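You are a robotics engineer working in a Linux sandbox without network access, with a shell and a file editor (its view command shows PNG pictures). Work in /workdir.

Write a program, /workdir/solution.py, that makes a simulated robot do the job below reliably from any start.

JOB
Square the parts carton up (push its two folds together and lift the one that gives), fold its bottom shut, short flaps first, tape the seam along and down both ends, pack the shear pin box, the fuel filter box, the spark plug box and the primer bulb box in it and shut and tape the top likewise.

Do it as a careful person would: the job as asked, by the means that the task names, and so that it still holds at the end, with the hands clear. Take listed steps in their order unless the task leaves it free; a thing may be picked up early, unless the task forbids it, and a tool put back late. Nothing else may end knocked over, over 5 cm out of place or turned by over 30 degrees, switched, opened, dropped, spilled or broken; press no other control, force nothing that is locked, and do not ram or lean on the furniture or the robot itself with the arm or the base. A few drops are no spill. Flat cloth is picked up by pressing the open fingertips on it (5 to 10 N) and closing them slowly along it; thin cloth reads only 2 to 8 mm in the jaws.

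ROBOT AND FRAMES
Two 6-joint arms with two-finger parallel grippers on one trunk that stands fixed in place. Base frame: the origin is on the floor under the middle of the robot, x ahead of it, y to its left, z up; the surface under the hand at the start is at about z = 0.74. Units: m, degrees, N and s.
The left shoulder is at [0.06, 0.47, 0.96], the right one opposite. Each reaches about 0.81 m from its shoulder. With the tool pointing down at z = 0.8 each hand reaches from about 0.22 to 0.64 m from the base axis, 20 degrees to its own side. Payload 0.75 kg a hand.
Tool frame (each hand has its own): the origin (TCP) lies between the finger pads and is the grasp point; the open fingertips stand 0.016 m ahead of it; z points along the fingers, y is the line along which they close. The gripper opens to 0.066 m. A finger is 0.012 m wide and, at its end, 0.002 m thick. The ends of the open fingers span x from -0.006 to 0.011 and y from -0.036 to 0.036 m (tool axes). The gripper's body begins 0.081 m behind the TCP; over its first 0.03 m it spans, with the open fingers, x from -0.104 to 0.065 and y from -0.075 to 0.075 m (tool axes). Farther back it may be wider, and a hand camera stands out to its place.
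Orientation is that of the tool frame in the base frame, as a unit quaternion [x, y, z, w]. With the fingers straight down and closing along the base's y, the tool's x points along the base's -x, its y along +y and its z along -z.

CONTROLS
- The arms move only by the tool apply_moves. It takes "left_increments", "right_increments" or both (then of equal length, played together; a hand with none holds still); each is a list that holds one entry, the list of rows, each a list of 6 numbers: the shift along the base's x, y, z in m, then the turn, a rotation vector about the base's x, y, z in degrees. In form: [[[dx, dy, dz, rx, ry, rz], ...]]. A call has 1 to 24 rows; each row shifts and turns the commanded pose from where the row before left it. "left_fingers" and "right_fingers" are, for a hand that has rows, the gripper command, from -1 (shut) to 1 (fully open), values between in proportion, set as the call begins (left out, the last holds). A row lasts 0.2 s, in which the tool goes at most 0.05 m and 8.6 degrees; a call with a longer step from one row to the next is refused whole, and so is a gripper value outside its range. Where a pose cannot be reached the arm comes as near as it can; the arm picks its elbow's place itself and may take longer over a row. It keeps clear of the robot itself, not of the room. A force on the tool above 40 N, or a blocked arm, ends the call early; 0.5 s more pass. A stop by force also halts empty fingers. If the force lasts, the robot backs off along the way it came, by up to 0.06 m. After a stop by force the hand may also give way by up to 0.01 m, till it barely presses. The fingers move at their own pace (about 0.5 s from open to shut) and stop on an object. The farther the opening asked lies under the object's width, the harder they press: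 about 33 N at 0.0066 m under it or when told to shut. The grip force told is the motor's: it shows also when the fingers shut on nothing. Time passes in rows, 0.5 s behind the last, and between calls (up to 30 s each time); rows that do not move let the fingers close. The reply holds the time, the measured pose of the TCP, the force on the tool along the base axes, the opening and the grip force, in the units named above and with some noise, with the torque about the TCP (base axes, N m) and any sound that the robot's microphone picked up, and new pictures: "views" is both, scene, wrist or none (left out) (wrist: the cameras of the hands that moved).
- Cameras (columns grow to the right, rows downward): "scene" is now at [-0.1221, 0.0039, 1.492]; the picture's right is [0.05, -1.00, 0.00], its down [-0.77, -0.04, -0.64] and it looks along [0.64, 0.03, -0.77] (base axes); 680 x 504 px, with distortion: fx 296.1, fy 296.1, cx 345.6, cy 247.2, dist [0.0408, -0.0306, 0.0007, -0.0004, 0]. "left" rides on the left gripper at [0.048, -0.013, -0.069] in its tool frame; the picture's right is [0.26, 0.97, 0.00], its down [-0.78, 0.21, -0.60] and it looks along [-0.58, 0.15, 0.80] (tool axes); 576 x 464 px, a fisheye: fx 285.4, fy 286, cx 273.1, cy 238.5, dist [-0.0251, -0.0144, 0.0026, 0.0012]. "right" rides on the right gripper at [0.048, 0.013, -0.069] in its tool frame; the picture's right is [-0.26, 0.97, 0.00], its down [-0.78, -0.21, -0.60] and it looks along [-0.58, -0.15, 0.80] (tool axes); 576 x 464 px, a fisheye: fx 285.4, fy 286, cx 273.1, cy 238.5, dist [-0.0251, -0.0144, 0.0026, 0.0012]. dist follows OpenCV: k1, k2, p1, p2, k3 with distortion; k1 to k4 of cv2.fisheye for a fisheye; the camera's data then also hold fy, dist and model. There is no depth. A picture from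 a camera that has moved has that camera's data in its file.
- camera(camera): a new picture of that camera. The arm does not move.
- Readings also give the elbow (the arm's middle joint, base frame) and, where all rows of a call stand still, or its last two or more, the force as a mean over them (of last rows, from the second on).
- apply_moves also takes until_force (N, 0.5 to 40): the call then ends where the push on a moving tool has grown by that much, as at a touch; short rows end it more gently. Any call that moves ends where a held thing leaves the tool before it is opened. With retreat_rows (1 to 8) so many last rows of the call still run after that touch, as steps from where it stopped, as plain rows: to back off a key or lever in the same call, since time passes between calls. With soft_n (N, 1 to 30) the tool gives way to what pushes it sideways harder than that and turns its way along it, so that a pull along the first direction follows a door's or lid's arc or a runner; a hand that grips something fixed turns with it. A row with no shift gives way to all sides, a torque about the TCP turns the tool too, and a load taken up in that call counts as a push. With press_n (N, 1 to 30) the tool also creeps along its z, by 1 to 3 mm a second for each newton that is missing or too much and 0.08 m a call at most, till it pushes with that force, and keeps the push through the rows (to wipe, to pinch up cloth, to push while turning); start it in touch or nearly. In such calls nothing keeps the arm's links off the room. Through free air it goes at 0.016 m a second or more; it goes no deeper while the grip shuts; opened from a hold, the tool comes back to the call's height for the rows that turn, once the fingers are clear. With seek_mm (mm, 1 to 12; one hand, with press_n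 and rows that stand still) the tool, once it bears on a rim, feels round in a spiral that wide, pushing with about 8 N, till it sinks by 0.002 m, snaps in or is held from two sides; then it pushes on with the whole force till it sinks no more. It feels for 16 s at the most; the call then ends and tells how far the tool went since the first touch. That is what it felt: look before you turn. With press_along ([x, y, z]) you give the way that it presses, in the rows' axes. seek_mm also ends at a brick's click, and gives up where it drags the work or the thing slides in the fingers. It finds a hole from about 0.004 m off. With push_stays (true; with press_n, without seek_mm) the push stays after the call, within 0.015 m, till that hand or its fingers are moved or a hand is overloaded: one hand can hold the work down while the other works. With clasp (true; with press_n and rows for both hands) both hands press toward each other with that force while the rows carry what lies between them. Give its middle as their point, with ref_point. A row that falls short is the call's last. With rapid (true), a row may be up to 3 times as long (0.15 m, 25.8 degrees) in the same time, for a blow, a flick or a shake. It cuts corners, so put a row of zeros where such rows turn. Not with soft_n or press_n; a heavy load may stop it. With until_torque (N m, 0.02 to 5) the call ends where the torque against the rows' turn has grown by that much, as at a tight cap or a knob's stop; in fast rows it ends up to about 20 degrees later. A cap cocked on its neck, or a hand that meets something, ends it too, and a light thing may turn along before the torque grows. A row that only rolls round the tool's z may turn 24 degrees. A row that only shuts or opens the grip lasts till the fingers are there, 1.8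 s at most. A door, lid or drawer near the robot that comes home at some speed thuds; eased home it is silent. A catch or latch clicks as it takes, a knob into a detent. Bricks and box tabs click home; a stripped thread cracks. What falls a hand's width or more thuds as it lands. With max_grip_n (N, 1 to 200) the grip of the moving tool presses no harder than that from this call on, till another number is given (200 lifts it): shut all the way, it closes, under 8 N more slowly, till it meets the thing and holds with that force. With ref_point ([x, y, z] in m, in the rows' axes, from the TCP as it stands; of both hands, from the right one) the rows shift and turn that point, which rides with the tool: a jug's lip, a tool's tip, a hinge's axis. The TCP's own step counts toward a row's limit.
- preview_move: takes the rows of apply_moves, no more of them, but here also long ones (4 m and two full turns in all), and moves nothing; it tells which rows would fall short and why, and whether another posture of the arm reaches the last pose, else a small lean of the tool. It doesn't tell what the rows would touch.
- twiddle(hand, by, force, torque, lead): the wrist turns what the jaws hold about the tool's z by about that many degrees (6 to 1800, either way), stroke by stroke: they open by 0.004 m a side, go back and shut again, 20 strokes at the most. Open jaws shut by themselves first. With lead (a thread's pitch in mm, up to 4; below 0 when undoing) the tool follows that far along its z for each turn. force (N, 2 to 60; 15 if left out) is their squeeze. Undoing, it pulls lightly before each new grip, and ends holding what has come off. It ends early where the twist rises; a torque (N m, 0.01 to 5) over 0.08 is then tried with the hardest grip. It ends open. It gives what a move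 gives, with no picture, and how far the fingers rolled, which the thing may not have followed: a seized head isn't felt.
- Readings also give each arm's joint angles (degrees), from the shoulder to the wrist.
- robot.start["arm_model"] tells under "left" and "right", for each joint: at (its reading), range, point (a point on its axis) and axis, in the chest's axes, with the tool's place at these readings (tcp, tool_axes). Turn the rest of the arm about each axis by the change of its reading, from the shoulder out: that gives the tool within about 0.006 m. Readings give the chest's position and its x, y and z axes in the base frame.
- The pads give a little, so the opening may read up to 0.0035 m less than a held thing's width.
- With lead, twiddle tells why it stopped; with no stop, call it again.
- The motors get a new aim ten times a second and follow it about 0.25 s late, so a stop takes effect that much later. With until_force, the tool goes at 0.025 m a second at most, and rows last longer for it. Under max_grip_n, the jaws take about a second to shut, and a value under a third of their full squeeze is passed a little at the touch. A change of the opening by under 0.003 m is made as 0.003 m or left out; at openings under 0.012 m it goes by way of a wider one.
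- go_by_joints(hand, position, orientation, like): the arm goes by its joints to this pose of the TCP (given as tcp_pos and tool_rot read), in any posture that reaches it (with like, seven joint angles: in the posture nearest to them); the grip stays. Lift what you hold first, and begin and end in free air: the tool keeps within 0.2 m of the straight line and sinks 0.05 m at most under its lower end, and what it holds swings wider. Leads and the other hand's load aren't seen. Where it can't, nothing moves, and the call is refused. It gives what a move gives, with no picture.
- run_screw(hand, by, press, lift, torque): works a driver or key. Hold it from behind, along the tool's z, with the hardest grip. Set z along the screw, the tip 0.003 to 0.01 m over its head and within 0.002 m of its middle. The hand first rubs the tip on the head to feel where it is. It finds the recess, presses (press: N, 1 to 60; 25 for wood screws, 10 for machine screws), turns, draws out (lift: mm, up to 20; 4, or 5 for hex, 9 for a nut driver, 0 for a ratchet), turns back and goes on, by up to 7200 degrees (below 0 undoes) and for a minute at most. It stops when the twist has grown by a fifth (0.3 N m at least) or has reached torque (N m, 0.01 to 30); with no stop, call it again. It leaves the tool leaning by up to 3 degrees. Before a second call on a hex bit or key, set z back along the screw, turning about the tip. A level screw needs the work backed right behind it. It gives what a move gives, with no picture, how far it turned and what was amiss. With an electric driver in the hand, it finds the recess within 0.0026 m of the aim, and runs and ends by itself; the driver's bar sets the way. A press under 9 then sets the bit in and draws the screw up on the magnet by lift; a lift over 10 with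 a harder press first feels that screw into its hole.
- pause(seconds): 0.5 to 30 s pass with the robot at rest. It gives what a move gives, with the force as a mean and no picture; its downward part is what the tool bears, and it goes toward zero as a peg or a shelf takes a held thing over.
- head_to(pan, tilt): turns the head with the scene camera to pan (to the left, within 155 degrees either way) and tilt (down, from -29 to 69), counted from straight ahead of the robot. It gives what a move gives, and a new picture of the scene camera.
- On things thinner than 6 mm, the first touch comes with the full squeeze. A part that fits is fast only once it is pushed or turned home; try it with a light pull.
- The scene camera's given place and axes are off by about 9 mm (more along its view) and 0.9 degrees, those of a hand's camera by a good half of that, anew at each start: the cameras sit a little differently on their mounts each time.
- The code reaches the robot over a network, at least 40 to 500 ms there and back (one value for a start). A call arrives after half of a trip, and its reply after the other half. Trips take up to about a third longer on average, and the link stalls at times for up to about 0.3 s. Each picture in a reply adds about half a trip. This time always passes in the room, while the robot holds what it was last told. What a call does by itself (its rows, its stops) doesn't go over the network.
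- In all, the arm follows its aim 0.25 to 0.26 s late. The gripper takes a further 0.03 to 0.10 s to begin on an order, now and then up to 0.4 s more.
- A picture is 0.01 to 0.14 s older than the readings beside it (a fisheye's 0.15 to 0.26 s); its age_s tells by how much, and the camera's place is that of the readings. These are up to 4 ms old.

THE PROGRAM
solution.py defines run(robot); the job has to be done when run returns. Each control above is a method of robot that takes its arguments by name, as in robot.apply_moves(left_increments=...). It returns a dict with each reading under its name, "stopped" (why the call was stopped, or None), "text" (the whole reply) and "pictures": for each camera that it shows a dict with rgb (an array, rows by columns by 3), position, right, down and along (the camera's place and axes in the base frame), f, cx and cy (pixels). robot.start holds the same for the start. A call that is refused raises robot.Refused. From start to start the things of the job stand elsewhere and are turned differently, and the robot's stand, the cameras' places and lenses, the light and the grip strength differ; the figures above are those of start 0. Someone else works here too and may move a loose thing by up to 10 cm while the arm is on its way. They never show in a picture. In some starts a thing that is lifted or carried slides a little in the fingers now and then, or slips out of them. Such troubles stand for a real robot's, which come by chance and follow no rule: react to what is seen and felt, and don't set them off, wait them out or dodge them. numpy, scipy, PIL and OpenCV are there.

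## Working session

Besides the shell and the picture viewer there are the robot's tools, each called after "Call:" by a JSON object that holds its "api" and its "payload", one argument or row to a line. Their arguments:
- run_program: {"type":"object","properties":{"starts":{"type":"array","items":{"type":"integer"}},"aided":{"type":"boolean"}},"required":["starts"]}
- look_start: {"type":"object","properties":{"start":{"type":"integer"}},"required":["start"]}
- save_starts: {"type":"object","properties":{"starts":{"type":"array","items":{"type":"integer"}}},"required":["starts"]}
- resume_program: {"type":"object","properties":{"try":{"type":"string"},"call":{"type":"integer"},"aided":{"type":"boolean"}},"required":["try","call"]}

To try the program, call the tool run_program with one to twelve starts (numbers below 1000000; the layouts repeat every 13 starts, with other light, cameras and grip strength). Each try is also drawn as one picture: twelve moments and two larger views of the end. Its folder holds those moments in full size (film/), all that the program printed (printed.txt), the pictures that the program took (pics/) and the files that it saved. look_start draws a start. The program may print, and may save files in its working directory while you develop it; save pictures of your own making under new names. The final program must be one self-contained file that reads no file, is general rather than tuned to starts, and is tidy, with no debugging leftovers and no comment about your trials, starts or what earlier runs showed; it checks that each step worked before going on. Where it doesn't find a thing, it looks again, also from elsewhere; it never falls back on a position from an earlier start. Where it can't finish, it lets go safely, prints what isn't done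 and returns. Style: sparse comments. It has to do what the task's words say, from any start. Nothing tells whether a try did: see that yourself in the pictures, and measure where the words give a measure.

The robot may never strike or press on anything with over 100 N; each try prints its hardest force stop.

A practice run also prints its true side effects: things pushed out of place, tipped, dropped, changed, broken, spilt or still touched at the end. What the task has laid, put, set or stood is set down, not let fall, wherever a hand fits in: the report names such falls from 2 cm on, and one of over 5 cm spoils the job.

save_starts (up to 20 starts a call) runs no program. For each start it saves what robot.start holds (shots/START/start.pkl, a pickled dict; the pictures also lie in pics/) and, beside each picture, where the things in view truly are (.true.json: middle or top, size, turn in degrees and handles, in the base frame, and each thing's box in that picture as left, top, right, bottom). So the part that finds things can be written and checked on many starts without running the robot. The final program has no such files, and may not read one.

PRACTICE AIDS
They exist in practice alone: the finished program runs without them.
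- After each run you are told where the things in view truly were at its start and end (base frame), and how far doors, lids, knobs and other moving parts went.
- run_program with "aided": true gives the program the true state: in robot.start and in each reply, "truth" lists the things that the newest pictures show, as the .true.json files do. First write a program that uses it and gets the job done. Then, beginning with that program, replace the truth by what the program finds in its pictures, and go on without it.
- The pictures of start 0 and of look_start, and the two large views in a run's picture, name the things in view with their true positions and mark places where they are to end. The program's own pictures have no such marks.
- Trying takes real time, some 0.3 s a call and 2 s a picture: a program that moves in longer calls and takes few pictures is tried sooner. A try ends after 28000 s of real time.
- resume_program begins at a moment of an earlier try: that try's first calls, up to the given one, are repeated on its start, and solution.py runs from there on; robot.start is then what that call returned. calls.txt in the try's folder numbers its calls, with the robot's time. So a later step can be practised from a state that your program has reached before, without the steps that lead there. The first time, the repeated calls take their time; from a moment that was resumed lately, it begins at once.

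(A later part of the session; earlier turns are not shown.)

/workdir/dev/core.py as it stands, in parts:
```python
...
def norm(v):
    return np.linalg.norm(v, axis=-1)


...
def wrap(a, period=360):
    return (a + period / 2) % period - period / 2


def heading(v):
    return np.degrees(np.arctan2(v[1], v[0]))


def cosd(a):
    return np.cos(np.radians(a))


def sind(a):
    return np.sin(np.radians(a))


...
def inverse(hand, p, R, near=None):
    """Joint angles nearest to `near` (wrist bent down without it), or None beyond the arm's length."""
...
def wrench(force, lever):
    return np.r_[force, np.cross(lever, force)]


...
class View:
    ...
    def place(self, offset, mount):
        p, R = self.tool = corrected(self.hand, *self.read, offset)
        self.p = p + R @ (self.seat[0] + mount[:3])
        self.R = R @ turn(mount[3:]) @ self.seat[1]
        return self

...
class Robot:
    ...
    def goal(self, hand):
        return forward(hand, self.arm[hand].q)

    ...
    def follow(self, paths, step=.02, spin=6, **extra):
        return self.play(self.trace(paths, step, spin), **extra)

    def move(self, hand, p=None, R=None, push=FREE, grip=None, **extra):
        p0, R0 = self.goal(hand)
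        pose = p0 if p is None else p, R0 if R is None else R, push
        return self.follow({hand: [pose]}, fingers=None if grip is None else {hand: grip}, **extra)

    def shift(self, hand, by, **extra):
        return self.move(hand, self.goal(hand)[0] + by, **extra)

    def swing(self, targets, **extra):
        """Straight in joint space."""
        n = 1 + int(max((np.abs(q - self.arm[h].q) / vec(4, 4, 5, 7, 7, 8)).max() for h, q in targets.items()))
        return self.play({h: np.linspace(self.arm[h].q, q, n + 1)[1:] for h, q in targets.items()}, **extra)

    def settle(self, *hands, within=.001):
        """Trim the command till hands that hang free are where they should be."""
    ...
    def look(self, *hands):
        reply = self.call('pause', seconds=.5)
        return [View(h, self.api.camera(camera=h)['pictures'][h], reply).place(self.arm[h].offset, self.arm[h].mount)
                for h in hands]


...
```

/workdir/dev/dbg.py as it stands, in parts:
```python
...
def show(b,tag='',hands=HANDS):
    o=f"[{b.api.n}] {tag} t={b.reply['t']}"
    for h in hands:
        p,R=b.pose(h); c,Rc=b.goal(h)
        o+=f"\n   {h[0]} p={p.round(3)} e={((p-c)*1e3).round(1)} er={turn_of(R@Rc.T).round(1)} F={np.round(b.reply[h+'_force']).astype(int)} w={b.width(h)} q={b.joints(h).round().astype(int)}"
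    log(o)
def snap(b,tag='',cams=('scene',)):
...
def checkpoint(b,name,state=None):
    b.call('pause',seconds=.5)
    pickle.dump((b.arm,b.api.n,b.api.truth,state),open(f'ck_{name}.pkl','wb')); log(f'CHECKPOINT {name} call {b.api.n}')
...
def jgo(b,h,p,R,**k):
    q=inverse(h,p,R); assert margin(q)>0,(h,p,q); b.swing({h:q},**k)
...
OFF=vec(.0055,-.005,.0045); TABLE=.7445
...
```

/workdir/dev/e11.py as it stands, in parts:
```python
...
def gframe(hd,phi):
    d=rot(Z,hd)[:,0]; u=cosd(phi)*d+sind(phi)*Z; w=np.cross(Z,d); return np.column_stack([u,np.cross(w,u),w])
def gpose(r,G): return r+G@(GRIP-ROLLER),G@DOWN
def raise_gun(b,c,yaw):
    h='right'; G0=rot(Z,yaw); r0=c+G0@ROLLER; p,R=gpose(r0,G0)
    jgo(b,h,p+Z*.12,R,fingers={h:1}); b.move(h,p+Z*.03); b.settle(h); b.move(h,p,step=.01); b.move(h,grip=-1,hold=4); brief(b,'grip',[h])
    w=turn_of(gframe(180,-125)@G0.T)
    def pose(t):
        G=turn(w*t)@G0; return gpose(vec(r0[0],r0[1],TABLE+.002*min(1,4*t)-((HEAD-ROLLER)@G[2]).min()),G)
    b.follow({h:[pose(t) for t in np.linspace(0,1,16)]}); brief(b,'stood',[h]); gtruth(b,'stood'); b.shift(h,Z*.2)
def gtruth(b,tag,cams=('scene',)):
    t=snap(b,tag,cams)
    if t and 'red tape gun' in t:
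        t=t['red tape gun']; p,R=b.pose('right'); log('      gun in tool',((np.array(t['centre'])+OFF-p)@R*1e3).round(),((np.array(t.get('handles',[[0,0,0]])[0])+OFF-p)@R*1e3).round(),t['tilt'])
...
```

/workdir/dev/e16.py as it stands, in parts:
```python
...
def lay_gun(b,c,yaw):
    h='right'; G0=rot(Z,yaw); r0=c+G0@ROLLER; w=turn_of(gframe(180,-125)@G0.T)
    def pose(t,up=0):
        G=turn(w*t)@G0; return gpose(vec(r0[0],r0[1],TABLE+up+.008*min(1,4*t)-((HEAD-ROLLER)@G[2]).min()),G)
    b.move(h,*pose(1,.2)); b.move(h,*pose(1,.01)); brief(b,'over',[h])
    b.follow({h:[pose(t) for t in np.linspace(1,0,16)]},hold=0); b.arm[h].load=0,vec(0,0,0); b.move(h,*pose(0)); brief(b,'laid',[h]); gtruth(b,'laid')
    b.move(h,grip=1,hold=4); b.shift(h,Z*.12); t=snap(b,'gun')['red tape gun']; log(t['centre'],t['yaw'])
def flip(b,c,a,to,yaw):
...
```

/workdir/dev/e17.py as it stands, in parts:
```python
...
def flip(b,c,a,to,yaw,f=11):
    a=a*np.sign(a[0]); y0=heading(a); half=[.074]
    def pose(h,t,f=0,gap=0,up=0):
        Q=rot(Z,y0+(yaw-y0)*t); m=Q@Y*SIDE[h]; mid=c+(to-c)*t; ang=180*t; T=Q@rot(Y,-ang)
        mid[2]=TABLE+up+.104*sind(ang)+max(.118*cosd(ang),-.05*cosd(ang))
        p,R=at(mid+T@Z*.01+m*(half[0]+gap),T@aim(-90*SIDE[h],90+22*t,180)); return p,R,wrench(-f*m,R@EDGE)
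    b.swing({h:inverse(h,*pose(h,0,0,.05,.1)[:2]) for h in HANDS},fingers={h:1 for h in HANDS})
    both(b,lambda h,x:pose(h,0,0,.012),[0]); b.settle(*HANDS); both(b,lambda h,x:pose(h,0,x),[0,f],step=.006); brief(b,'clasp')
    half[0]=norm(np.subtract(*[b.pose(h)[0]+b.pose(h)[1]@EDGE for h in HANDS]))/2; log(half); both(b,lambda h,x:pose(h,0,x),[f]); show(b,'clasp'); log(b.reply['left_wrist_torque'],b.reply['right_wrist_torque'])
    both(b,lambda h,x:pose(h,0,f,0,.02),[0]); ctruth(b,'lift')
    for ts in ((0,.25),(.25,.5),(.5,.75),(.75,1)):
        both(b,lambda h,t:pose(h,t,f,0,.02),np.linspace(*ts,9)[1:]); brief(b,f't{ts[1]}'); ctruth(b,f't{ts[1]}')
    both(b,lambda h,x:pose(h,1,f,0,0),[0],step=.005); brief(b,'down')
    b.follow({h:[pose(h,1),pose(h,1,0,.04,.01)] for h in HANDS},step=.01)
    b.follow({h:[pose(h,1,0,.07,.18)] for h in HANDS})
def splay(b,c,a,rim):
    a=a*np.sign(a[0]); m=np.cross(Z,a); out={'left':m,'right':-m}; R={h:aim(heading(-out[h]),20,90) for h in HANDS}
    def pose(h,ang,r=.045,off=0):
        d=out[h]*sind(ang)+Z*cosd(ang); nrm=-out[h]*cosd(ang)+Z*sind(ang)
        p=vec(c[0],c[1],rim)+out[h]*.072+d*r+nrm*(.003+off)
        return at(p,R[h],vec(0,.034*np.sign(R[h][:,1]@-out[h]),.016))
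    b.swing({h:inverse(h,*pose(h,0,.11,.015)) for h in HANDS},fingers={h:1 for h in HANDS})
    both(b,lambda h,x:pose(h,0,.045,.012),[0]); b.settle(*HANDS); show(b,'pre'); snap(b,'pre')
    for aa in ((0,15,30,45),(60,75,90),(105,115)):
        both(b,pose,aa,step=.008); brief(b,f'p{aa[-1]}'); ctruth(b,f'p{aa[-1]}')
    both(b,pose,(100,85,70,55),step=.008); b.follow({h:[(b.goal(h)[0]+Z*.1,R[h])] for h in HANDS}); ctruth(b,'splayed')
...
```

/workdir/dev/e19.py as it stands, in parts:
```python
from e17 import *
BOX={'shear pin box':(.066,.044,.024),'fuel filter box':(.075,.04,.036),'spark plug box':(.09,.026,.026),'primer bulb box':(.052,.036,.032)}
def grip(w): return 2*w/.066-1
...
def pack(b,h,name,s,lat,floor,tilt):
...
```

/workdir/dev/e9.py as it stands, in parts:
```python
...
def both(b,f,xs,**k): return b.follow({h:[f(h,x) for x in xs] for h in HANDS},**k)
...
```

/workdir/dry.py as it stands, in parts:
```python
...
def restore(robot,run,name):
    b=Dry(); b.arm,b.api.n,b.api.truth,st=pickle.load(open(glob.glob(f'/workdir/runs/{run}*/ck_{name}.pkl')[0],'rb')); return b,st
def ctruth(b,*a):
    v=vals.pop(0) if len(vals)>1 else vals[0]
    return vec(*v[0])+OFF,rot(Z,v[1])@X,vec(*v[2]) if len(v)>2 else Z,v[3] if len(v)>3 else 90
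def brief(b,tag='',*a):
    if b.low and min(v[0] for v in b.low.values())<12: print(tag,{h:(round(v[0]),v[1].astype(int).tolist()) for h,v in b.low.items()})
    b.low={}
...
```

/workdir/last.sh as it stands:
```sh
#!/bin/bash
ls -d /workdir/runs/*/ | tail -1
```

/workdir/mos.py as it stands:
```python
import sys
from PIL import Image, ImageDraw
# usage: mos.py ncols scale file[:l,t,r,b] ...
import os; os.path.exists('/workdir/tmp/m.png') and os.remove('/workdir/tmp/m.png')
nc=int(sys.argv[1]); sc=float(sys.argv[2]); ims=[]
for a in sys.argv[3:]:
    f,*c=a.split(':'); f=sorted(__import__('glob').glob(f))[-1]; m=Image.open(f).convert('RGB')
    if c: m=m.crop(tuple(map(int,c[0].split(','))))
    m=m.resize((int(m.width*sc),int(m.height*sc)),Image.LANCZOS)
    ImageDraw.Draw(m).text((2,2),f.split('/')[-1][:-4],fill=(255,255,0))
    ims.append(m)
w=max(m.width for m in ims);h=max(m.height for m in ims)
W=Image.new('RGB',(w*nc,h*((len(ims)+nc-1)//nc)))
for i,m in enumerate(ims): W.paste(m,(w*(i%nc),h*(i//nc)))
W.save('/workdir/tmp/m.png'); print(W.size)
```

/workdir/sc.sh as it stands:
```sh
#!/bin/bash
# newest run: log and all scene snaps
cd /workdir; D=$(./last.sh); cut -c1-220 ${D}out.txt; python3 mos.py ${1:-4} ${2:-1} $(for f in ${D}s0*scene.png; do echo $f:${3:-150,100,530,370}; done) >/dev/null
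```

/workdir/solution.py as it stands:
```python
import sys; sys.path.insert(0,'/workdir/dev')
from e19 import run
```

```bash
cd /workdir
cat > dev/e20.py <<'E'
from e19 import *
def carry(b,c,a,to,yaw,f=10):
    a=a*np.sign(a[0]); y0=heading(a); half=[.074]
    def pose(h,t,f=0,gap=0,up=0):
        Q=rot(Z,y0+(yaw-y0)*t); m=Q@Y*SIDE[h]; mid=c+(to-c)*t; mid[2]=TABLE+up+.04
        p,R=at(mid+m*(half[0]+gap),Q@aim(-90*SIDE[h],68)); return p,R,wrench(-f*m,R@EDGE)
    b.swing({h:inverse(h,*pose(h,0,0,.09,.12)[:2]) for h in HANDS},fingers={h:1 for h in HANDS},hold=0)
    b.follow({h:[pose(h,0,0,.07,.01),pose(h,0,0,.012)] for h in HANDS}); b.settle(*HANDS); both(b,lambda h,x:pose(h,0,x),[0,f],step=.006); brief(b,'clasp'); snap(b,'clasp')
    half[0]=norm(np.subtract(*[b.pose(h)[0]+b.pose(h)[1]@EDGE for h in HANDS]))/2
    both(b,lambda h,t:pose(h,t,f,0,.012),np.linspace(0,1,4),step=.01,hold=0); both(b,lambda h,x:pose(h,1,f),[0],step=.005); brief(b,'down')
    b.follow({h:[pose(h,1),pose(h,1,0,.07,.01),pose(h,1,0,.09,.15)] for h in HANDS},step=.015)
def splay2(b,c,a,rim,end=105):
    a=a*np.sign(a[0]); m=np.cross(Z,a); out={'left':m,'right':-m}; R={h:aim(heading(-out[h]),10,90) for h in HANDS}
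    def pose(h,ang,r=.05,off=0):
        d=out[h]*sind(ang)+Z*cosd(ang); nrm=-out[h]*cosd(ang)+Z*sind(ang)
        p=vec(c[0],c[1],rim)+out[h]*.072+d*r+nrm*(.003+off)
        return at(p,R[h],vec(0,.034*np.sign(R[h][:,1]@-out[h]),.016))
    b.swing({h:inverse(h,*pose(h,0,.1,.015)) for h in HANDS},fingers={h:1 for h in HANDS})
    both(b,lambda h,x:pose(h,0,.05,.012),[0]); b.settle(*HANDS)
    for aa in ((0,15,30,45),(60,75,90),(end,)):
        both(b,pose,aa,step=.008); brief(b,f'p{aa[-1]}'); ctruth(b,f'p{aa[-1]}')
    both(b,pose,(90,70,55),step=.008); b.follow({h:[(b.goal(h)[0]+Z*.1+out[h]*.03,R[h])] for h in HANDS})
def shorts3(b,c,a,rim,end=167,lean=38):
    m=np.cross(Z,a); out={'left':-a,'right':a}
    R={h:rot(np.cross(Z,out[h]),t)@aim(heading(-SIDE[h]*m),lean) for h,t in (('left',12),('right',-5))}
    def pose(h,ang,r=.042,off=0):
        d=-out[h]*sind(ang)+Z*cosd(ang); nrm=out[h]*cosd(ang)+Z*sind(ang)
        p=vec(c[0],c[1],rim-.004)+out[h]*.102+d*r+nrm*(.003+off)
        y=R[h][:,1]; return at(p,R[h],vec(0,.034*np.sign(y@-out[h]),.016))
    b.swing({h:inverse(h,pose(h,0,.06,.025)[0]+m*SIDE[h]*.12,R[h]) for h in HANDS},fingers={h:1 for h in HANDS},hold=0)
    b.follow({h:[pose(h,0,.06,.025),pose(h,0,.045,.012)] for h in HANDS}); b.settle(*HANDS); show(b,'pre'); snap(b,'pre')
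    both(b,pose,(0,15,30,45,60,75,90),step=.008); brief(b,'s90'); snap(b,'s90')
    both(b,pose,(105,120,135,145,155,end),step=.008); brief(b,f's{end}'); snap(b,f's{end}')
    both(b,pose,(150,135,120,105,90,70),step=.008,hold=0)
    b.follow({h:[(b.goal(h)[0]+Z*.08+m*SIDE[h]*.1,R[h])] for h in HANDS})
def run(robot):
    b,_=restore(robot,'043','free')
    c,a,n,al=ctruth(b,'c'); flip(b,c,a,vec(.385,0,0),0)
    c,a,n,al=ctruth(b,'flipped'); splay2(b,c,a,c[2]+.048); checkpoint(b,'splayed')
    b.follow({h:[(vec(.36,SIDE[h]*.28,.97),aim(-SIDE[h]*40,10))] for h in HANDS})
    pack(b,'right','shear pin box',-.026,.028,.008,10)
    pack(b,'left','fuel filter box',.022,.024,.008,0)
    pack(b,'left','spark plug box',.015,.018,.044,0)
    pack(b,'right','primer bulb box',-.027,-.037,.008,0)
    c,a,n,al=ctruth(b,'packed'); checkpoint(b,'packed')
    carry(b,c,a,vec(.415,-.115,0),0)
    c,a,n,al=ctruth(b,'carried'); a=a*np.sign(a[0]); checkpoint(b,'carried')
    shorts3(b,c,a,c[2]+.048); c,a,n,al=ctruth(b,'shorts'); checkpoint(b,'shorts')
E
sed -i 's/from e[0-9a-z]* import/from e20 import/' solution.py
python3 dry.py e20 "((.366,-.056,.859),2)" $(for i in $(seq 18); do echo "((.37,.005,.79),0)"; done) "((.41,-.11,.79),0)"
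```

```text
Traceback (most recent call last):
  File "/workdir/dry.py", line 29, in <module>
    __import__(sys.argv[1]).run(None); print('dry ok')
    ~~~~~~~~~~~~~~~~~~~~~~~~~~~^^^^^^
  File "/workdir/dev/e20.py", line 38, in run
    c,a,n,al=ctruth(b,'c'); flip(b,c,a,vec(.385,0,0),0)
                            ~~~~^^^^^^^^^^^^^^^^^^^^^^^
  File "/workdir/dev/e17.py", line 10, in flip
    half[0]=norm(np.subtract(*[b.pose(h)[0]+b.pose(h)[1]@EDGE for h in HANDS]))/2; log(half); both(b,lambda h,x:pose(h,0,x),[f]); show(b,'clasp'); log(b.reply['left_wrist_torque'],b.reply['right_wrist_torque'])
                                                                                                                                                       ~~~~~~~^^^^^^^^^^^^^^^^^^^^^
KeyError: 'left_wrist_torque'
```

```bash
cd /workdir; sed -i "s/; log(b.reply\['left_wrist_torque'\],b.reply\['right_wrist_torque'\])//; s/ctruth(b,f't{ts\[1\]}')/pass/; s/; ctruth(b,'lift')//; s/show(b,'clasp')/pass/" dev/e17.py
python3 dry.py e20 "((.366,-.056,.859),2)" $(for i in $(seq 13); do echo "((.37,.005,.79),0)"; done) "((.41,-.11,.79),0)"
```

```text
grip {'right': (39, [55, 31, 68, 11, 65, -35]), 'left': (12, [31, 58, 48, 0, 74, -15])}Traceback (most recent call last):
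  File "/workdir/dry.py", line 29, in <module>
    __import__(sys.argv[1]).run(None); print('dry ok')
    ~~~~~~~~~~~~~~~~~~~~~~~~~~~^^^^^^
  File "/workdir/dev/e20.py", line 44, in run
    pack(b,'right','primer bulb box',-.027,-.037,.008,0)
    ~~~~^^^^^^^^^^^^^^^^^^^^^^^^^^^^^^^^^^^^^^^^^^^^^^^^
  File "/workdir/dev/e19.py", line 15, in pack
    R=aim(hd); jgo(b,h,p+Z*.12,R,fingers={h:1}); b.move(h,p+Z*.05); b.settle(h); b.look(h)
               ~~~^^^^^^^^^^^^^^^^^^^^^^^^^^^^^
  File "/workdir/dev/dbg.py", line 45, in jgo
    q=inverse(h,p,R); assert margin(q)>0,(h,p,q); b.swing({h:q},**k)
                             ^^^^^^^^^^^
AssertionError: ('right', array([ 0.6175, -0.165 ,  0.8805]), None)
```

```bash
cd /workdir; python3 - <<'E'
s=open('dev/e20.py').read()
s=s.replace("def run(robot):","""def park(b,h,name,to,yaw):
    for k in range(3):
        t=b.api.truth[name]; p=np.array(t['centre'])+OFF; hd=30+wrap(t['yaw']-30,180)
        R=aim(hd,30); jgo(b,h,p+Z*.1,R,fingers={h:1}); b.move(h,p+Z*.05); b.settle(h); b.look(h)
        if norm(np.array(b.api.truth[name]['centre'])+OFF-p)<.003: break
    b.move(h,vec(p[0],p[1],TABLE+.028)); b.move(h,grip=-1,max_grip_n=12,hold=12); b.shift(h,Z*.06,hold=0)
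    b.move(h,vec(*to,.83),aim(yaw,30)); b.move(h,vec(*to,TABLE+.03)); b.move(h,grip=1,hold=3,max_grip_n=200); b.shift(h,Z*.1)
    b.api.truth[name].update(centre=vec(*to,.756)-OFF,yaw=yaw)
def run(robot):""")
s=s.replace("    pack(b,'right','primer","    park(b,'right','primer bulb box',(.5,-.25),40)\n    pack(b,'right','primer")
open('dev/e20.py','w').write(s)
E
python3 dry.py e20 "((.366,-.056,.859),2)" $(for i in $(seq 13); do echo "((.37,.005,.79),0)"; done) "((.41,-.11,.79),0)"
```

```text
grip {'right': (39, [55, 31, 68, 11, 65, -35]), 'left': (12, [31, 58, 48, 0, 74, -15])}
grip {'left': (43, [48, 27, 67, 13, 71, -41]), 'right': (9, [21, 61, 49, 30, 55, -69])}
dry ok
```

Call:
{"api": "resume_program", "payload": {
  "try": "043_start0",
  "call": 272,
  "aided": true
}}

```text
start 0: the program ran to its end; ended at 779 s after 167 calls; force stops 0; side effects: none; picture: runs/049_start0/film.png
truly, at the start (base frame, m): shear pin box middle [0.334, -0.263, 0.752], turned -90.0 degrees; parts carton inside top [0.304, 0.028, 0.813], turned -89.0 degrees; fuel filter box middle [0.548, 0.179, 0.758], turned 134.0 degrees; spark plug box middle [0.325, 0.206, 0.753], turned 172.0 degrees; primer bulb box middle [0.612, -0.16, 0.756], turned -104.0 degrees; parts carton back wall middle [0.348, -0.111, 0.751], turned to 178.0 degrees (shut 90.0, open 0.0); parts carton back bottom flap middle [0.264, -0.112, 0.751], turned to 0.0 degrees (shut 90.0, open 0.0); parts carton back top flap middle [0.431, -0.11, 0.751], turned to 0.0 degrees (shut 90.0, open 0.0); parts carton left wall middle [0.346, 0.059, 0.748], turned to 2.0 degrees (shut 90.0, open 0.0); parts carton left bottom flap middle [0.266, 0.058, 0.748], turned to 0.0 degrees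 (shut 90.0, open 0.0); parts carton front bottom flap middle [0.262, 0.028, 0.742], turned to 0.0 degrees (shut 90.0, open 0.0); parts carton front top flap middle [0.43, 0.03, 0.742], turned to 0.0 degrees (shut 90.0, open 0.0); parts carton left top flap middle [0.426, 0.06, 0.748], turned to 0.0 degrees (shut 90.0, open 0.0); red tape gun middle [0.445, -0.406, 0.769], turned 10.0 degrees
truly, at the end (base frame, m): parts carton middle [0.388, -0.044, 0.79], turned -5.0 degrees; shear pin box middle [0.359, -0.083, 0.759], turned -94.0 degrees; fuel filter box middle [0.407, -0.094, 0.764], turned 85.0 degrees; spark plug box middle [0.395, -0.096, 0.794], turned 87.0 degrees; primer bulb box middle [0.354, -0.154, 0.763], turned -94.0 degrees; parts carton front top flap middle [0.39, -0.017, 0.861], turned to -50.7 degrees (shut 90.0, open 0.0); parts carton back top flap middle [0.378, -0.215, 0.861], turned to -49.9 degrees (shut 90.0, open 0.0); parts carton left top flap middle [0.318, -0.109, 0.838], turned to 83.9 degrees (shut 90.0, open 0.0); parts carton right top flap middle [0.45, -0.123, 0.835], turned to 88.3 degrees (shut 90.0, open 0.0); parts carton left wall middle [0.283, -0.108, 0.79], turned to 87.8 degrees (shut 90.0, open 0.0); parts carton right wall middle [0.486, -0.125, 0.79], turned to 87.8 degrees (shut 90.0, open 0.0); parts carton back wall middle [0.381, -0.188, 0.79], turned to 92.2 degrees (shut 90.0, open 0.0); parts carton left bottom flap middle [0.318, -0.109, 0.746], turned to 89.8 degrees (shut 90.0, open 0.0); parts carton right bottom flap middle [0.45, -0.123, 0.746], turned to 89.8 degrees (shut 90.0, open 0.0); parts carton front bottom flap middle [0.385, -0.08, 0.742], turned to 90.1 degrees (shut 90.0, open 0.0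); parts carton back bottom flap middle [0.384, -0.152, 0.742], turned to 90.1 degrees (shut 90.0, open 0.0)
truly, parts that move: parts carton back wall turns from 90 (shut) to 0 (open) degrees: 178 at the start, 92.2 to 178 on the way, 92.2 at the end; parts carton back bottom flap turns from 90 (shut) to 0 (open) degrees: 0 at the start, 0 to 90.2 on the way, 90.1 at the end; parts carton back top flap turns from 90 (shut) to 0 (open) degrees: 0 at the start, -96 to 0.8 on the way, -49.9 at the end; parts carton left wall turns from 90 (shut) to 0 (open) degrees: 2 at the start, 2 to 87.8 on the way, 87.8 at the end; parts carton left bottom flap turns from 90 (shut) to 0 (open) degrees: 0 at the start, 0 to 89.9 on the way, 89.8 at the end; parts carton front bottom flap turns from 90 (shut) to 0 (open) degrees: 0 at the start, 0 to 90.3 on the way, 90.1 at the end; parts carton front top flap turns from 90 (shut) to 0 (open) degrees: 0 at the start, -97.5 to 1 on the way, -50.7 at the end; parts carton left top flap turns from 90 (shut) to 0 (open) degrees: 0 at the start, 0 to 155.1 on the way, 83.9 at the end
```

```bash
cd /workdir; sed -i 's/^cd \/workdir; D=$(.\/last.sh); cut -c1-220 ${D}out.txt;/cd \/workdir; D=$(.\/last.sh); cut -c1-220 ${D}out.txt | grep -v "boxes bbf";/' sc.sh; ./sc.sh 5 1 230,130,510,370
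```

```text
   [273] c bbf=90 btf=1 bw=92 fbf=90 ftf=1 lw=88 rbf=90 rw=88
      carton [372 -60 859] a [-1.   -0.03  0.  ] n [0. 0. 1.] al 87.8
[279] clasp l [374  23 879] e[ 0 -2  0] F[-1  9 -2] w66 | r [ 381 -153  880] e[1 2 2] F[ -4 -11   2] w66
[np.float64(0.07210969604103945)]
[282] t0.25 l [367  38 932] e[ 0 -2  0] F[-2 13 -1] w66 | r [ 371 -138  931] e[ 0  0 -1] F[ -2 -14  -2] w66
[283] t0.5 l [364  54 869] e[-3 -2  0] F[-5 12  0] w66 | r [ 369 -122  869] e[-1  0  0] F[ -4 -12   0] w66
[284] t0.75 l [374  71 864] e[ 0 -2 -2] F[ 0  8 -3] w66 | r [ 377 -105  866] e[1 1 1] F[ 4 -7 -2] w66
[285] t1 l [386  86 807] e[ 1 -3  3] F[-1 11 -1] w66 | r [388 -89 806] e[3 0 1] F[  3 -10  -2] w66
[286] down l [385  87 786] e[ 0 -2  1] F[-2 11  0] w66 | r [384 -88 786] e[-1  1  1] F[ -4 -14   2] w66
   [289] flipped bbf=90 btf=1 bw=92 fbf=90 ftf=1 lw=88 rbf=90 rw=88
      carton [387   2 790] a [1.   0.01 0.  ] n [ 0.  0. -1.] al 87.8
[294] p45 l [387 127 895] e[ -4 -11   5] F[  5 -11   5] w66 | r [ 391 -134  894] e[-4 10  4] F[0 7 2] w66
   [295] p45 bbf=90 btf=-31 bw=92 fbf=90 ftf=-31 lw=88 rbf=90 rw=88
      carton [383  -1 790] a [1.   0.02 0.  ] n [ 0.  0. -1.] al 87.8
[296] p90 l [390 151 860] e[-1 -4  5] F[ 3 -4  5] w66 | r [ 395 -157  861] e[0 4 5] F[-2  0  4] w66
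   [297] p90 bbf=90 btf=-79 bw=92 fbf=90 ftf=-82 lw=88 rbf=90 rw=88
      carton [385   0 790] a [1.   0.02 0.  ] n [ 0.  0. -1.] al 87.8
[298] p105 l [391 152 847] e[ 0 -3  5] F[-3  0  3] w66 | r [ 396 -158  846] e[1 3 4] F[-2  0  3] w66
   [299] p105 bbf=90 btf=-96 bw=92 fbf=90 ftf=-98 lw=88 rbf=90 rw=88
      carton [385   0 790] a [1.   0.02 0.  ] n [ 0.  0. -1.] al 87.8
CHECKPOINT splayed call 302
   [305] c bbf=90 btf=-50 bw=92 fbf=90 ftf=-51 lw=88 rw=88
      carton [385   0 790] a [1.   0.02 0.  ] n [ 0.  0. -1.] al 87.8
[316] grip r [ 554 -247  772] e[1 0 0] F[ 0 -1 -2] w44
-0.12 -0.026
[321] in r [364  24 783] e[ 0  1 -1] F[ 4  6 -2] w44
   [322] in bbf=90 btf=-50 bw=92 fbf=90 ftf=-51 lw=88 rbf=90 rw=88
      carton [385   0 790] a [1.   0.02 0.  ] n [ 0.  0. -1.] al 87.8
       shear [-28.  31.  19.] yaw -88.0 tilt 8
   [328] c bbf=90 btf=-50 bw=92 fbf=90 ftf=-51 lw=88 rw=88
      carton [385   0 790] a [1.   0.02 0.  ] n [ 0.  0. -1.] al 87.8
[338] grip l [554 173 787] e[ 1 -1  2] F[ 6 -4  0] w39
0.07 0.022
[346] in l [412  21 795] e[0 1 0] F[ 0  3 -2] w39
   [347] in bbf=90 btf=-50 bw=92 fbf=90 ftf=-51 lbf=90 lw=88 rbf=90 rw=88
      carton [385   0 790] a [1.   0.02 0.  ] n [ 0.  0. -1.] al 87.8
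       shear [-28.  31.  19.] yaw -88.0 tilt 8
       fuel  [20. 23. 24.] yaw 91.0 tilt 7
   [353] c bbf=90 btf=-50 bw=92 fbf=90 ftf=-51 lw=88 rw=88
      carton [385   0 790] a [1.   0.02 0.  ] n [ 0.  0. -1.] al 87.8
[363] grip l [501 321 773] e[ 0  0 -2] F[ 8 -3  3] w26
0.0 0.015
[369] in l [406  14 820] e[ 0  0 -2] F[ 3 -4  0] w25
   [370] in bbf=90 btf=-50 bw=92 fbf=90 ftf=-51 lbf=90 lw=88 rbf=90 rw=88
      carton [385   0 790] a [1.   0.02 0.  ] n [ 0.  0. -1.] al 87.8
       shear [-28.  31.  19.] yaw -88.0 tilt 8
       fuel  [21. 23. 24.] yaw 91.0 tilt 7
       spark [12. 13. 54.] yaw 91.0 tilt 7
   [388] c bbf=90 btf=-50 bw=92 ftf=-51 lbf=90 rbf=90 rw=88
      carton [385   0 790] a [1.   0.02 0.  ] n [ 0.  0. -1.] al 87.8
[398] grip r [ 501 -252  779] e[-1  1 -1] F[-4 -2 -1] w35
-0.14 -0.027
[406] in r [365 -42 793] e[1 0 2] F[-2 -3 -1] w35
   [407] in bbf=90 btf=-50 bw=92 fbf=90 lbf=90 lw=88 rbf=90 rw=88
      carton [385   0 790] a [1.   0.02 0.  ] n [ 0.  0. -1.] al 87.8
       shear [-28.  31.  19.] yaw -88.0 tilt 8
       fuel  [21. 24. 24.] yaw 91.0 tilt 7
       spark [ 9. 21. 54.] yaw 92.0 tilt 7
       prime [-27. -40.  23.] yaw -88.0 tilt 12
   [413] packed bbf=90 btf=-50 bw=92 fbf=90 ftf=-51 lw=88 rw=88
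      carton [385   0 790] a [1.   0.02 0.  ] n [ 0.  0. -1.] al 87.8
CHECKPOINT packed call 414
[419] clasp l [387  83 785] e[-2 -3  0] F[-1  8  0] w66 | r [392 -92 786] e[-1  4  1] F[-2 -8 -2] w66
   [420] clasp bbf=90 btf=-50 bw=92 fbf=90 ftf=-51 lbf=90 lw=88 rbf=90 rw=88
[422] down l [416 -26 786] e[1 1 1] F[-5 17  2] w66 | r [ 415 -202  787] e[0 1 2] F[ -2 -11   1] w66
   [424] carried bbf=90 btf=-50 bw=92 fbf=90 ftf=-51 lw=88 rbf=90 rw=88
      carton [ 388 -112  790] a [1.   0.01 0.  ] n [ 0.  0. -1.] al 87.8
CHECKPOINT carried call 425
[430] pre t=763.8
   l p=[ 0.242 -0.109  0.89 ] e=[ 1.2 -0.8  1.3] er=[-0.2 -0.4  0.1] F=[ 0 -3  1] w=0.066 q=[ 72  33  84   3  23 -24]
   r p=[ 0.543 -0.126  0.901] e=[-0.4 -0.1  1.6] er=[-0.   0.  -0.1] F=[-7 -3 -1] w=0.0658 q=[ 25  39  69  39  56 -85]
   [431] pre bbf=90 btf=-50 bw=92 fbf=90 ftf=-51 lbf=90 ltf=1 lw=88 rbf=90 rtf=6 rw=88
[432] s90 l [ 292 -112  852] e[-5 -4  6] F[-3  1  4] w66 | r [ 490 -127  862] e[ 4 -1  5] F[ 1 -1  2] w66
   [433] s90 bbf=90 btf=-50 bw=92 fbf=90 ftf=-51 lbf=90 ltf=86 lw=88 rbf=90 rtf=85 rw=88
[434] s167 l [ 275 -110  810] e[ 8 -2  7] F[ 6 -8  2] w66 | r [ 512 -122  820] e[-4  4  6] F[-6 -1  6] w66
   [435] s167 bbf=90 btf=-78 bw=92 fbf=90 ftf=-51 lbf=90 ltf=155 lw=88 rbf=90 rtf=162 rw=88
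   [438] shorts bbf=90 btf=-50 bw=92 fbf=90 ftf=-51 lbf=90 ltf=84 lw=88 rbf=90 rtf=88 rw=88
      carton [ 384 -116  790] a [ 1.   -0.08  0.  ] n [ 0.  0. -1.] al 87.8
CHECKPOINT shorts call 439
```

View /workdir/tmp/m.png

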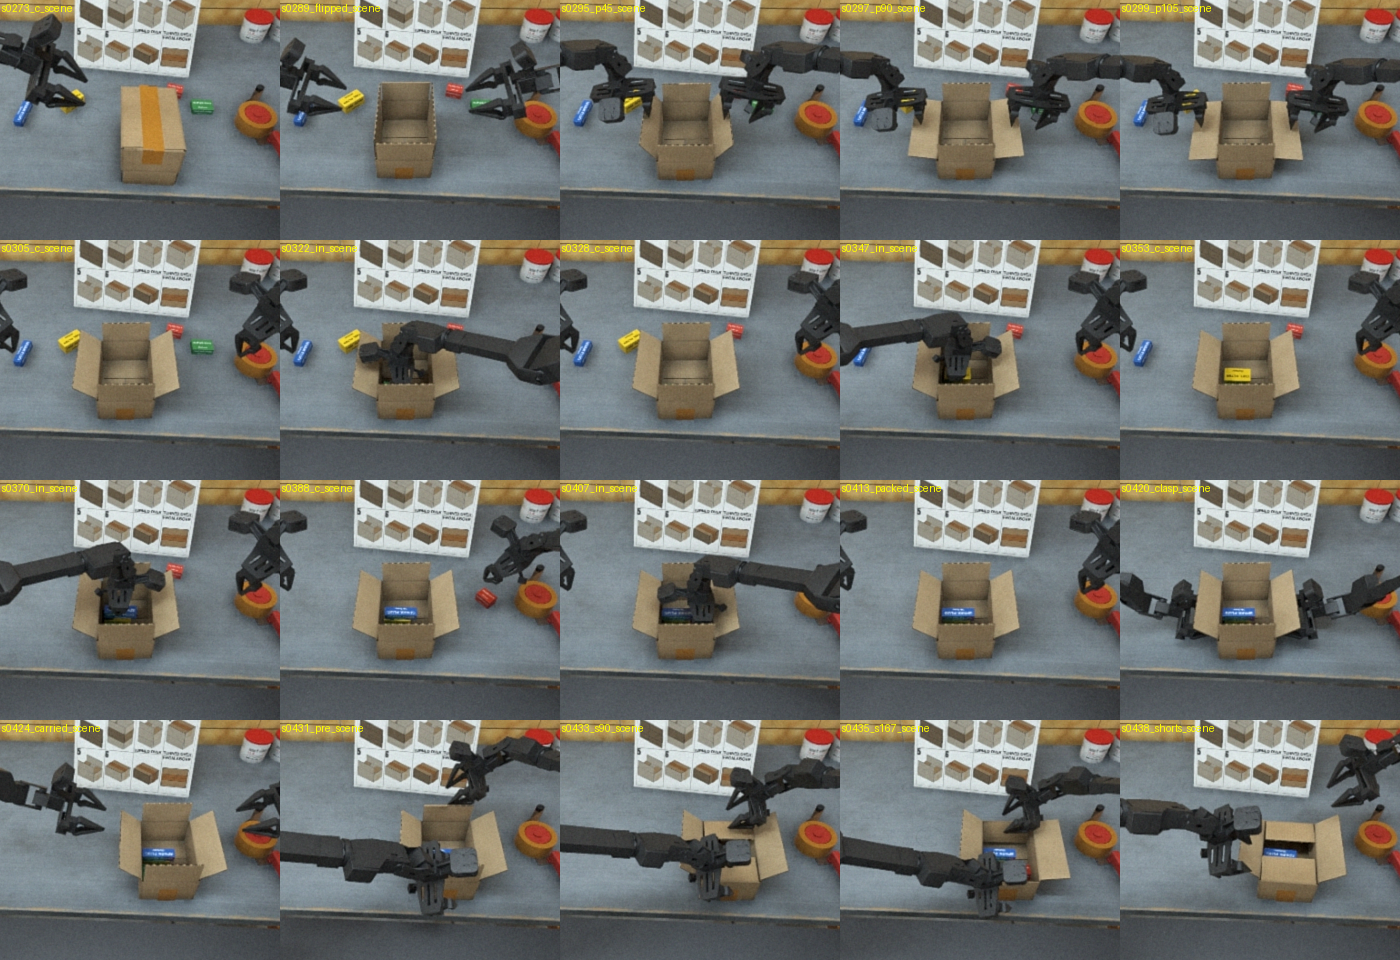

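```bash
cd /workdir
cat > dev/e21.py <<'E'
from e20 import *
def run(robot):
    b,_=restore(robot,'049','packed')
    for lean,z,f in ((22,.04,10),(22,.06,10),(14,.06,10),(7,.07,10),(2,.075,10)):
        c,a,n,al=ctruth(b,'c'); a=a*np.sign(a[0]); y0=heading(a); half=[.074]
        def pose(h,f=0,gap=0,up=0):
            Q=rot(Z,y0); m=Q@Y*SIDE[h]; mid=vec(c[0],c[1],TABLE+up+z)
            p,R=at(mid+m*(half[0]+gap),Q@aim(-90*SIDE[h],90-lean)); return p,R,wrench(-f*m,R@EDGE)
        if z==.04: b.swing({h:inverse(h,*pose(h,0,.09,.12)[:2]) for h in HANDS},fingers={h:1 for h in HANDS},hold=0)
        b.follow({h:[pose(h,0,.05,.01),pose(h,0,.012)] for h in HANDS}); b.settle(*HANDS); both(b,lambda h,x:pose(h,x),[0,f],step=.006)
        half[0]=norm(np.subtract(*[b.pose(h)[0]+b.pose(h)[1]@EDGE for h in HANDS]))/2; log(lean,z,half)
        both(b,lambda h,x:pose(h,f,0,x),[0,.015],step=.005); brief(b,'lift'); ctruth(b,'lift'); both(b,lambda h,x:pose(h,x),[f,0],step=.005); both(b,lambda h,x:pose(h,0,.03),[0])
E
sed -i 's/from e[0-9a-z]* import/from e21 import/' solution.py
```

```text
(no output)
```

Call:
{"api": "resume_program", "payload": {
  "try": "049_start0",
  "call": 414,
  "aided": true
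}}

```text
start 0: the program ran to its end; ended at 806 s after 48 calls; force stops 0; side effects: none; picture: runs/050_start0/film.png
truly, at the start (base frame, m): shear pin box middle [0.334, -0.263, 0.752], turned -90.0 degrees; parts carton inside top [0.304, 0.028, 0.813], turned -89.0 degrees; fuel filter box middle [0.548, 0.179, 0.758], turned 134.0 degrees; spark plug box middle [0.325, 0.206, 0.753], turned 172.0 degrees; primer bulb box middle [0.612, -0.16, 0.756], turned -104.0 degrees; parts carton back wall middle [0.348, -0.111, 0.751], turned to 178.0 degrees (shut 90.0, open 0.0); parts carton back bottom flap middle [0.264, -0.112, 0.751], turned to 0.0 degrees (shut 90.0, open 0.0); parts carton back top flap middle [0.431, -0.11, 0.751], turned to 0.0 degrees (shut 90.0, open 0.0); parts carton left wall middle [0.346, 0.059, 0.748], turned to 2.0 degrees (shut 90.0, open 0.0); parts carton left bottom flap middle [0.266, 0.058, 0.748], turned to 0.0 degrees (shut 90.0, open 0.0); parts carton front bottom flap middle [0.262, 0.028, 0.742], turned to 0.0 degrees (shut 90.0, open 0.0); parts carton front top flap middle [0.43, 0.03, 0.742], turned to 0.0 degrees (shut 90.0, open 0.0); parts carton left top flap middle [0.426, 0.06, 0.748], turned to 0.0 degrees (shut 90.0, open 0.0); red tape gun middle [0.445, -0.406, 0.769], turned 10.0 degrees
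truly, at the end (base frame, m): parts carton middle [0.387, 0.061, 0.79], turned 4.0 degrees; parts carton inside top [0.392, -0.011, 0.748], turned 4.0 degrees; fuel filter box middle [0.414, 0.014, 0.764], turned 95.0 degrees; spark plug box middle [0.402, 0.011, 0.794], turned 95.0 degrees; primer bulb box middle [0.371, -0.055, 0.763], turned -86.0 degrees; parts carton back wall middle [0.403, -0.082, 0.79], turned to 92.2 degrees (shut 90.0, open 0.0); parts carton back top flap middle [0.405, -0.109, 0.861], turned to -49.8 degrees (shut 90.0, open 0.0); parts carton front top flap middle [0.385, 0.088, 0.861], turned to -50.7 degrees (shut 90.0, open 0.0); parts carton back bottom flap middle [0.4, -0.047, 0.742], turned to 90.1 degrees (shut 90.0, open 0.0); parts carton front bottom flap middle [0.389, 0.025, 0.742], turned to 90.1 degrees (shut 90.0, open 0.0); parts carton right bottom flap middle [0.461, -0.007, 0.746], turned to 89.8 degrees (shut 90.0, open 0.0); parts carton left wall middle [0.293, -0.019, 0.79], turned to 87.8 degrees (shut 90.0, open 0.0); parts carton right wall middle [0.496, -0.003, 0.79], turned to 87.8 degrees (shut 90.0, open 0.0); parts carton left top flap middle [0.293, -0.019, 0.87], turned to 0.0 degrees (shut 90.0, open 0.0); parts carton right top flap middle [0.496, -0.003, 0.87], turned to -0.0 degrees (shut 90.0, open 0.0); red tape gun middle [0.453, -0.406, 0.769], turned 11.0 degrees
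truly, parts that move: parts carton back wall turns from 90 (shut) to 0 (open) degrees: 178 at the start, 92.2 to 178 on the way, 92.2 at the end; parts carton back bottom flap turns from 90 (shut) to 0 (open) degrees: 0 at the start, 0 to 90.2 on the way, 90.1 at the end; parts carton back top flap turns from 90 (shut) to 0 (open) degrees: 0 at the start, -96 to 0.8 on the way, -49.8 at the end; parts carton left wall turns from 90 (shut) to 0 (open) degrees: 2 at the start, 2 to 87.8 on the way, 87.8 at the end; parts carton left bottom flap turns from 90 (shut) to 0 (open) degrees: 0 at the start, 0 to 0 on the way, 0 at the end; parts carton front bottom flap turns from 90 (shut) to 0 (open) degrees: 0 at the start, 0 to 90.3 on the way, 90.1 at the end; parts carton front top flap turns from 90 (shut) to 0 (open) degrees: 0 at the start, -97.5 to 1 on the way, -50.7 at the end; parts carton left top flap turns from 90 (shut) to 0 (open) degrees: 0 at the start, 0 to 0 on the way, 0 at the end
```

```bash
cd /workdir; ./sc.sh 5 1 230,130,510,370 | grep -v bbf
```

```text
      carton [385   0 790] a [1.   0.02 0.  ] n [ 0.  0. -1.] al 87.8
22 0.04 [np.float64(0.07067490958964114)]
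[421] lift l [391  82 798] e[ 1  0 -2] F[ 1 11 -3] w66 | r [393 -92 797] e[ 0  0 -3] F[ -1 -11  -2] w66
      carton [385  -2 790] a [1.   0.03 0.  ] n [ 0.  0. -1.] al 87.8
      carton [385  -2 790] a [1.   0.03 0.  ] n [ 0.  0. -1.] al 87.8
22 0.06 [np.float64(0.07072772045195078)]
[431] lift l [391  81 818] e[ 2  0 -2] F[-1 12 -1] w66 | r [395 -95 818] e[ 1  0 -2] F[  3 -11  -3] w66
      carton [386  -4 790] a [1.   0.04 0.  ] n [ 0.  0. -1.] al 87.8
      carton [386  -4 790] a [1.   0.04 0.  ] n [ 0.  0. -1.] al 87.8
14 0.06 [np.float64(0.07110423784347007)]
[441] lift l [390  79 813] e[ 2  0 -4] F[ 2 11 -6] w66 | r [394 -97 815] e[-1  0 -3] F[ -1 -10  -3] w66
      carton [387  -6 802] a [1.   0.05 0.  ] n [ 0.   -0.01 -1.  ] al 87.8
      carton [389  -7 790] a [1.   0.05 0.  ] n [ 0.  0. -1.] al 87.8
7 0.07 [np.float64(0.07150156190295776)]
[449] lift l [391  76 819] e[ 1  0 -6] F[ 0 11 -4] w66 | r [ 401 -100  824] e[ 2  0 -1] F[  1 -11  -1] w66
      carton [391 -10 802] a [1.   0.06 0.  ] n [ 0.   -0.03 -1.  ] al 87.8
      carton [391 -10 790] a [1.   0.06 0.  ] n [ 0.  0. -1.] al 87.8
2 0.075 [np.float64(0.07169758786783595)]
[459] lift l [392  73 824] e[ 1  0 -5] F[ 4  8 -6] w66 | r [ 403 -102  827] e[ 0  0 -2] F[ 2 -9 -4] w66
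      carton [394 -12 802] a [1.   0.07 0.  ] n [ 0.   -0.01 -1.  ] al 87.8
```

```bash
cd /workdir
python3 - <<'E'
s=open('dev/e20.py').read()
s=s.replace("mid[2]=TABLE+up+.04","mid[2]=TABLE+up+.062").replace("aim(-90*SIDE[h],68)","aim(-90*SIDE[h],80)").replace("pose(h,0,0,.07,.01)","pose(h,0,0,.07,0)").replace("pose(h,1,0,.07,.01)","pose(h,1,0,.07,0)")
s=s.replace("""        p=vec(c[0],c[1],rim-.004)+out[h]*.102+d*r+nrm*(.003+off)
        y=R[h][:,1]; return at(p,R[h],vec(0,.034*np.sign(y@-out[h]),.016))
    b.swing({h:inverse(h,pose(h,0,.06,.025)""","""        p=vec(c[0],c[1],rim-.004)+out[h]*.102+d*r+nrm*(.003+off)-m*SIDE[h]*.02
        y=R[h][:,1]; pt=vec(0,.034*np.sign(y@-out[h]),.016); return *at(p,R[h],pt),wrench(-nrm*np.clip(ang/30,0,3),R[h]@pt)
    b.swing({h:inverse(h,pose(h,0,.06,.025)""").replace("end=167,lean=38","end=167,lean=34")
open('dev/e20.py','w').write(s)
E
cat > dev/e22.py <<'E'
from e20 import *
def longs2(b,c,a,rim):
    m=np.cross(Z,a); out={'left':m,'right':-m}; R={'left':aim(heading(-m),55),'right':aim(heading(m),45)}
    def pose(h,ang,r=.04,off=0):
        d=-out[h]*sind(ang)+Z*cosd(ang); nrm=out[h]*cosd(ang)+Z*sind(ang)
        return at(vec(c[0],c[1],rim)+out[h]*.072+d*r+nrm*(.003+off)-a*.02*SIDE[h],R[h],TIP)
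    b.swing({h:inverse(h,*pose(h,0,.09,.11)) for h in HANDS},fingers={h:1 for h in HANDS},hold=0)
    both(b,lambda h,x:pose(h,0,.022,.08),[0]); b.settle(*HANDS); snap(b,'pre')
    both(b,lambda h,x:pose(h,0,.03,.025),[0],step=.008); snap(b,'up')
    for aa in ((0,15,30,45),(60,75,90,97)):
        both(b,pose,aa,step=.006); brief(b,f'l{aa[-1]}'); ctruth(b,f'l{aa[-1]}')
    p=vec(c[0],c[1],rim+.004)-a*.04
    b.follow({'left':[at(p+m*.025+Z*.006,R['left'],TIP),at(p-m*.012+Z*.006,R['left'],TIP),at(p-m*.012-Z*.006,R['left'],TIP)]},step=.006); brief(b,'across')
    b.follow({'right':[pose('right',90,.04,.03),pose('right',0,.1,.1)]}); brief(b,'held')
def tape(b,top,a,low=-150,depth=-.046,fw=5.5):
    h='right'; hd=heading(-a); m=np.cross(Z,a); L=.104; r=.0125
    b.arm[h].load=4,vec(-.08,.018,0); off=vec(0,0)
    def P(s,z,phi,fs=0,fz=0):
        c=top+a*(s+off[0])+Z*(z+off[1]); p,R=gpose(c,gframe(hd,phi)); return p,R,wrench(fs*a+fz*Z,c-p)
    RL=aim(heading(-m),55)
    def H(lat,f,up=0):
        p,R=at(top-a*.04+m*lat+Z*(.004+up),RL,TIP); return p,R,wrench(-f*Z,R@TIP)
    def go(tag,*poses,**k):
        b.follow({h:list(poses)},step=.006,spin=3,**k); p,R=b.pose(h); x=p+R@DOWN.T@(ROLLER-GRIP)-top; brief(b,f'{tag} roller {(vec(x@a,x@m,x[2])*1e3).round()}',[h])
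        if tag in('land','on','top','down','cut2'): gtruth(b,tag)
        return vec(x@a,x[2])
    b.move('left',*H(-.012,15)); brief(b,'press')
    b.move(h,*P(L+r+.015,.04,-100)); b.move(h,*P(L+r+.012,-.035,-100)); b.settle(h)
    off[0]=go('land',P(L+r,-.035,-100),P(L+r,-.035,-100,-5.5))[0]-L-r
    go('up',P(L+r,-.035,-100,-5.5,1),P(L+r,.018,-100,-5.5,2),P(L+r-.005,.035,-100,-3,1))
    off[1]=go('over',P(L-.018,.035,-100,-2),P(L-.018,r+.006,-100,-2),P(L-.018,r+.004,-100,-2,-5))[1]-r
    off[1]=go('on',P(L-.018,r,-100,-2,-7),P(.05,r,-90,-2,-7))[1]-r
    b.move(h,*P(.05,r,-90,0,-7))
    b.follow({'left':[H(-.012,0),H(-.012,0,.008),H(.048,0,.008),H(.048,0),H(.048,18)]},step=.008); brief(b,'aside')
    off[1]=go('top',P(-.04,r,-88,-2,-7),P(-.075,r,-92,-2,-7))[1]-r; ctruth(b,'top'); checkpoint(b,'top',(top,a,off))
    go('lean',P(-.075,r,-105,0,-4),P(-.09,r,-120,0,-4))
    go('corner',P(-L,r,-132,-1,-5),P(-L-r,r-.002,-142,-2,-3),P(-L-r-.008,0,low,0,-1),P(-L-r-.006,-.008,low,0,-1))
    for k in range(2): off[0]=go('feel',P(-L-r,-.008,low,fw,0))[0]+L+r
    go('down',P(-L-r,depth,low,fw,-1))
    go('cut',P(-L-r,-.045,-140,5),P(-L-r,-.042,-128,5)); go('cut2',P(-L-r,-.04,-120,5))
    go('off',P(-L-r,-.04,-125),P(-L-r-.025,-.035,-122),P(-L-r-.025,.04,-115))
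def run(robot):
    b,_=restore(robot,'049','packed')
    c,a,n,al=ctruth(b,'packed'); carry(b,c,a,vec(.415,-.115,0),0)
    c,a,n,al=ctruth(b,'carried'); a=a*np.sign(a[0]); checkpoint(b,'carried')
    shorts3(b,c,a,c[2]+.048); c,a,n,al=ctruth(b,'shorts'); a=a*np.sign(a[0]); checkpoint(b,'shorts')
    longs2(b,c,a,c[2]+.048); c,a,n,al=ctruth(b,'held'); a=a*np.sign(a[0]); checkpoint(b,'held')
    raise_gun(b,vec(.453,-.406,.769)+OFF,11); tape(b,vec(c[0],c[1],c[2]+.05),a)
    lay_gun(b,vec(.445,-.406,.769)+OFF,10)
    b.move('left',b.goal('left')[0]+Z*.01); b.shift('left',vec(0,.1,.1)); ctruth(b,'end'); checkpoint(b,'free')
E
sed -i 's/from e[0-9a-z]* import/from e22 import/' solution.py; sed -i "s/t=snap(b,'gun')\['red tape gun'\]; log(t\['centre'\],t\['yaw'\])/gtruth(b,'gun')/" dev/e16.py
python3 dry.py e22 "((.385,0,.79),0)" "((.41,-.11,.79),0)"
```

```text
dry ok
```

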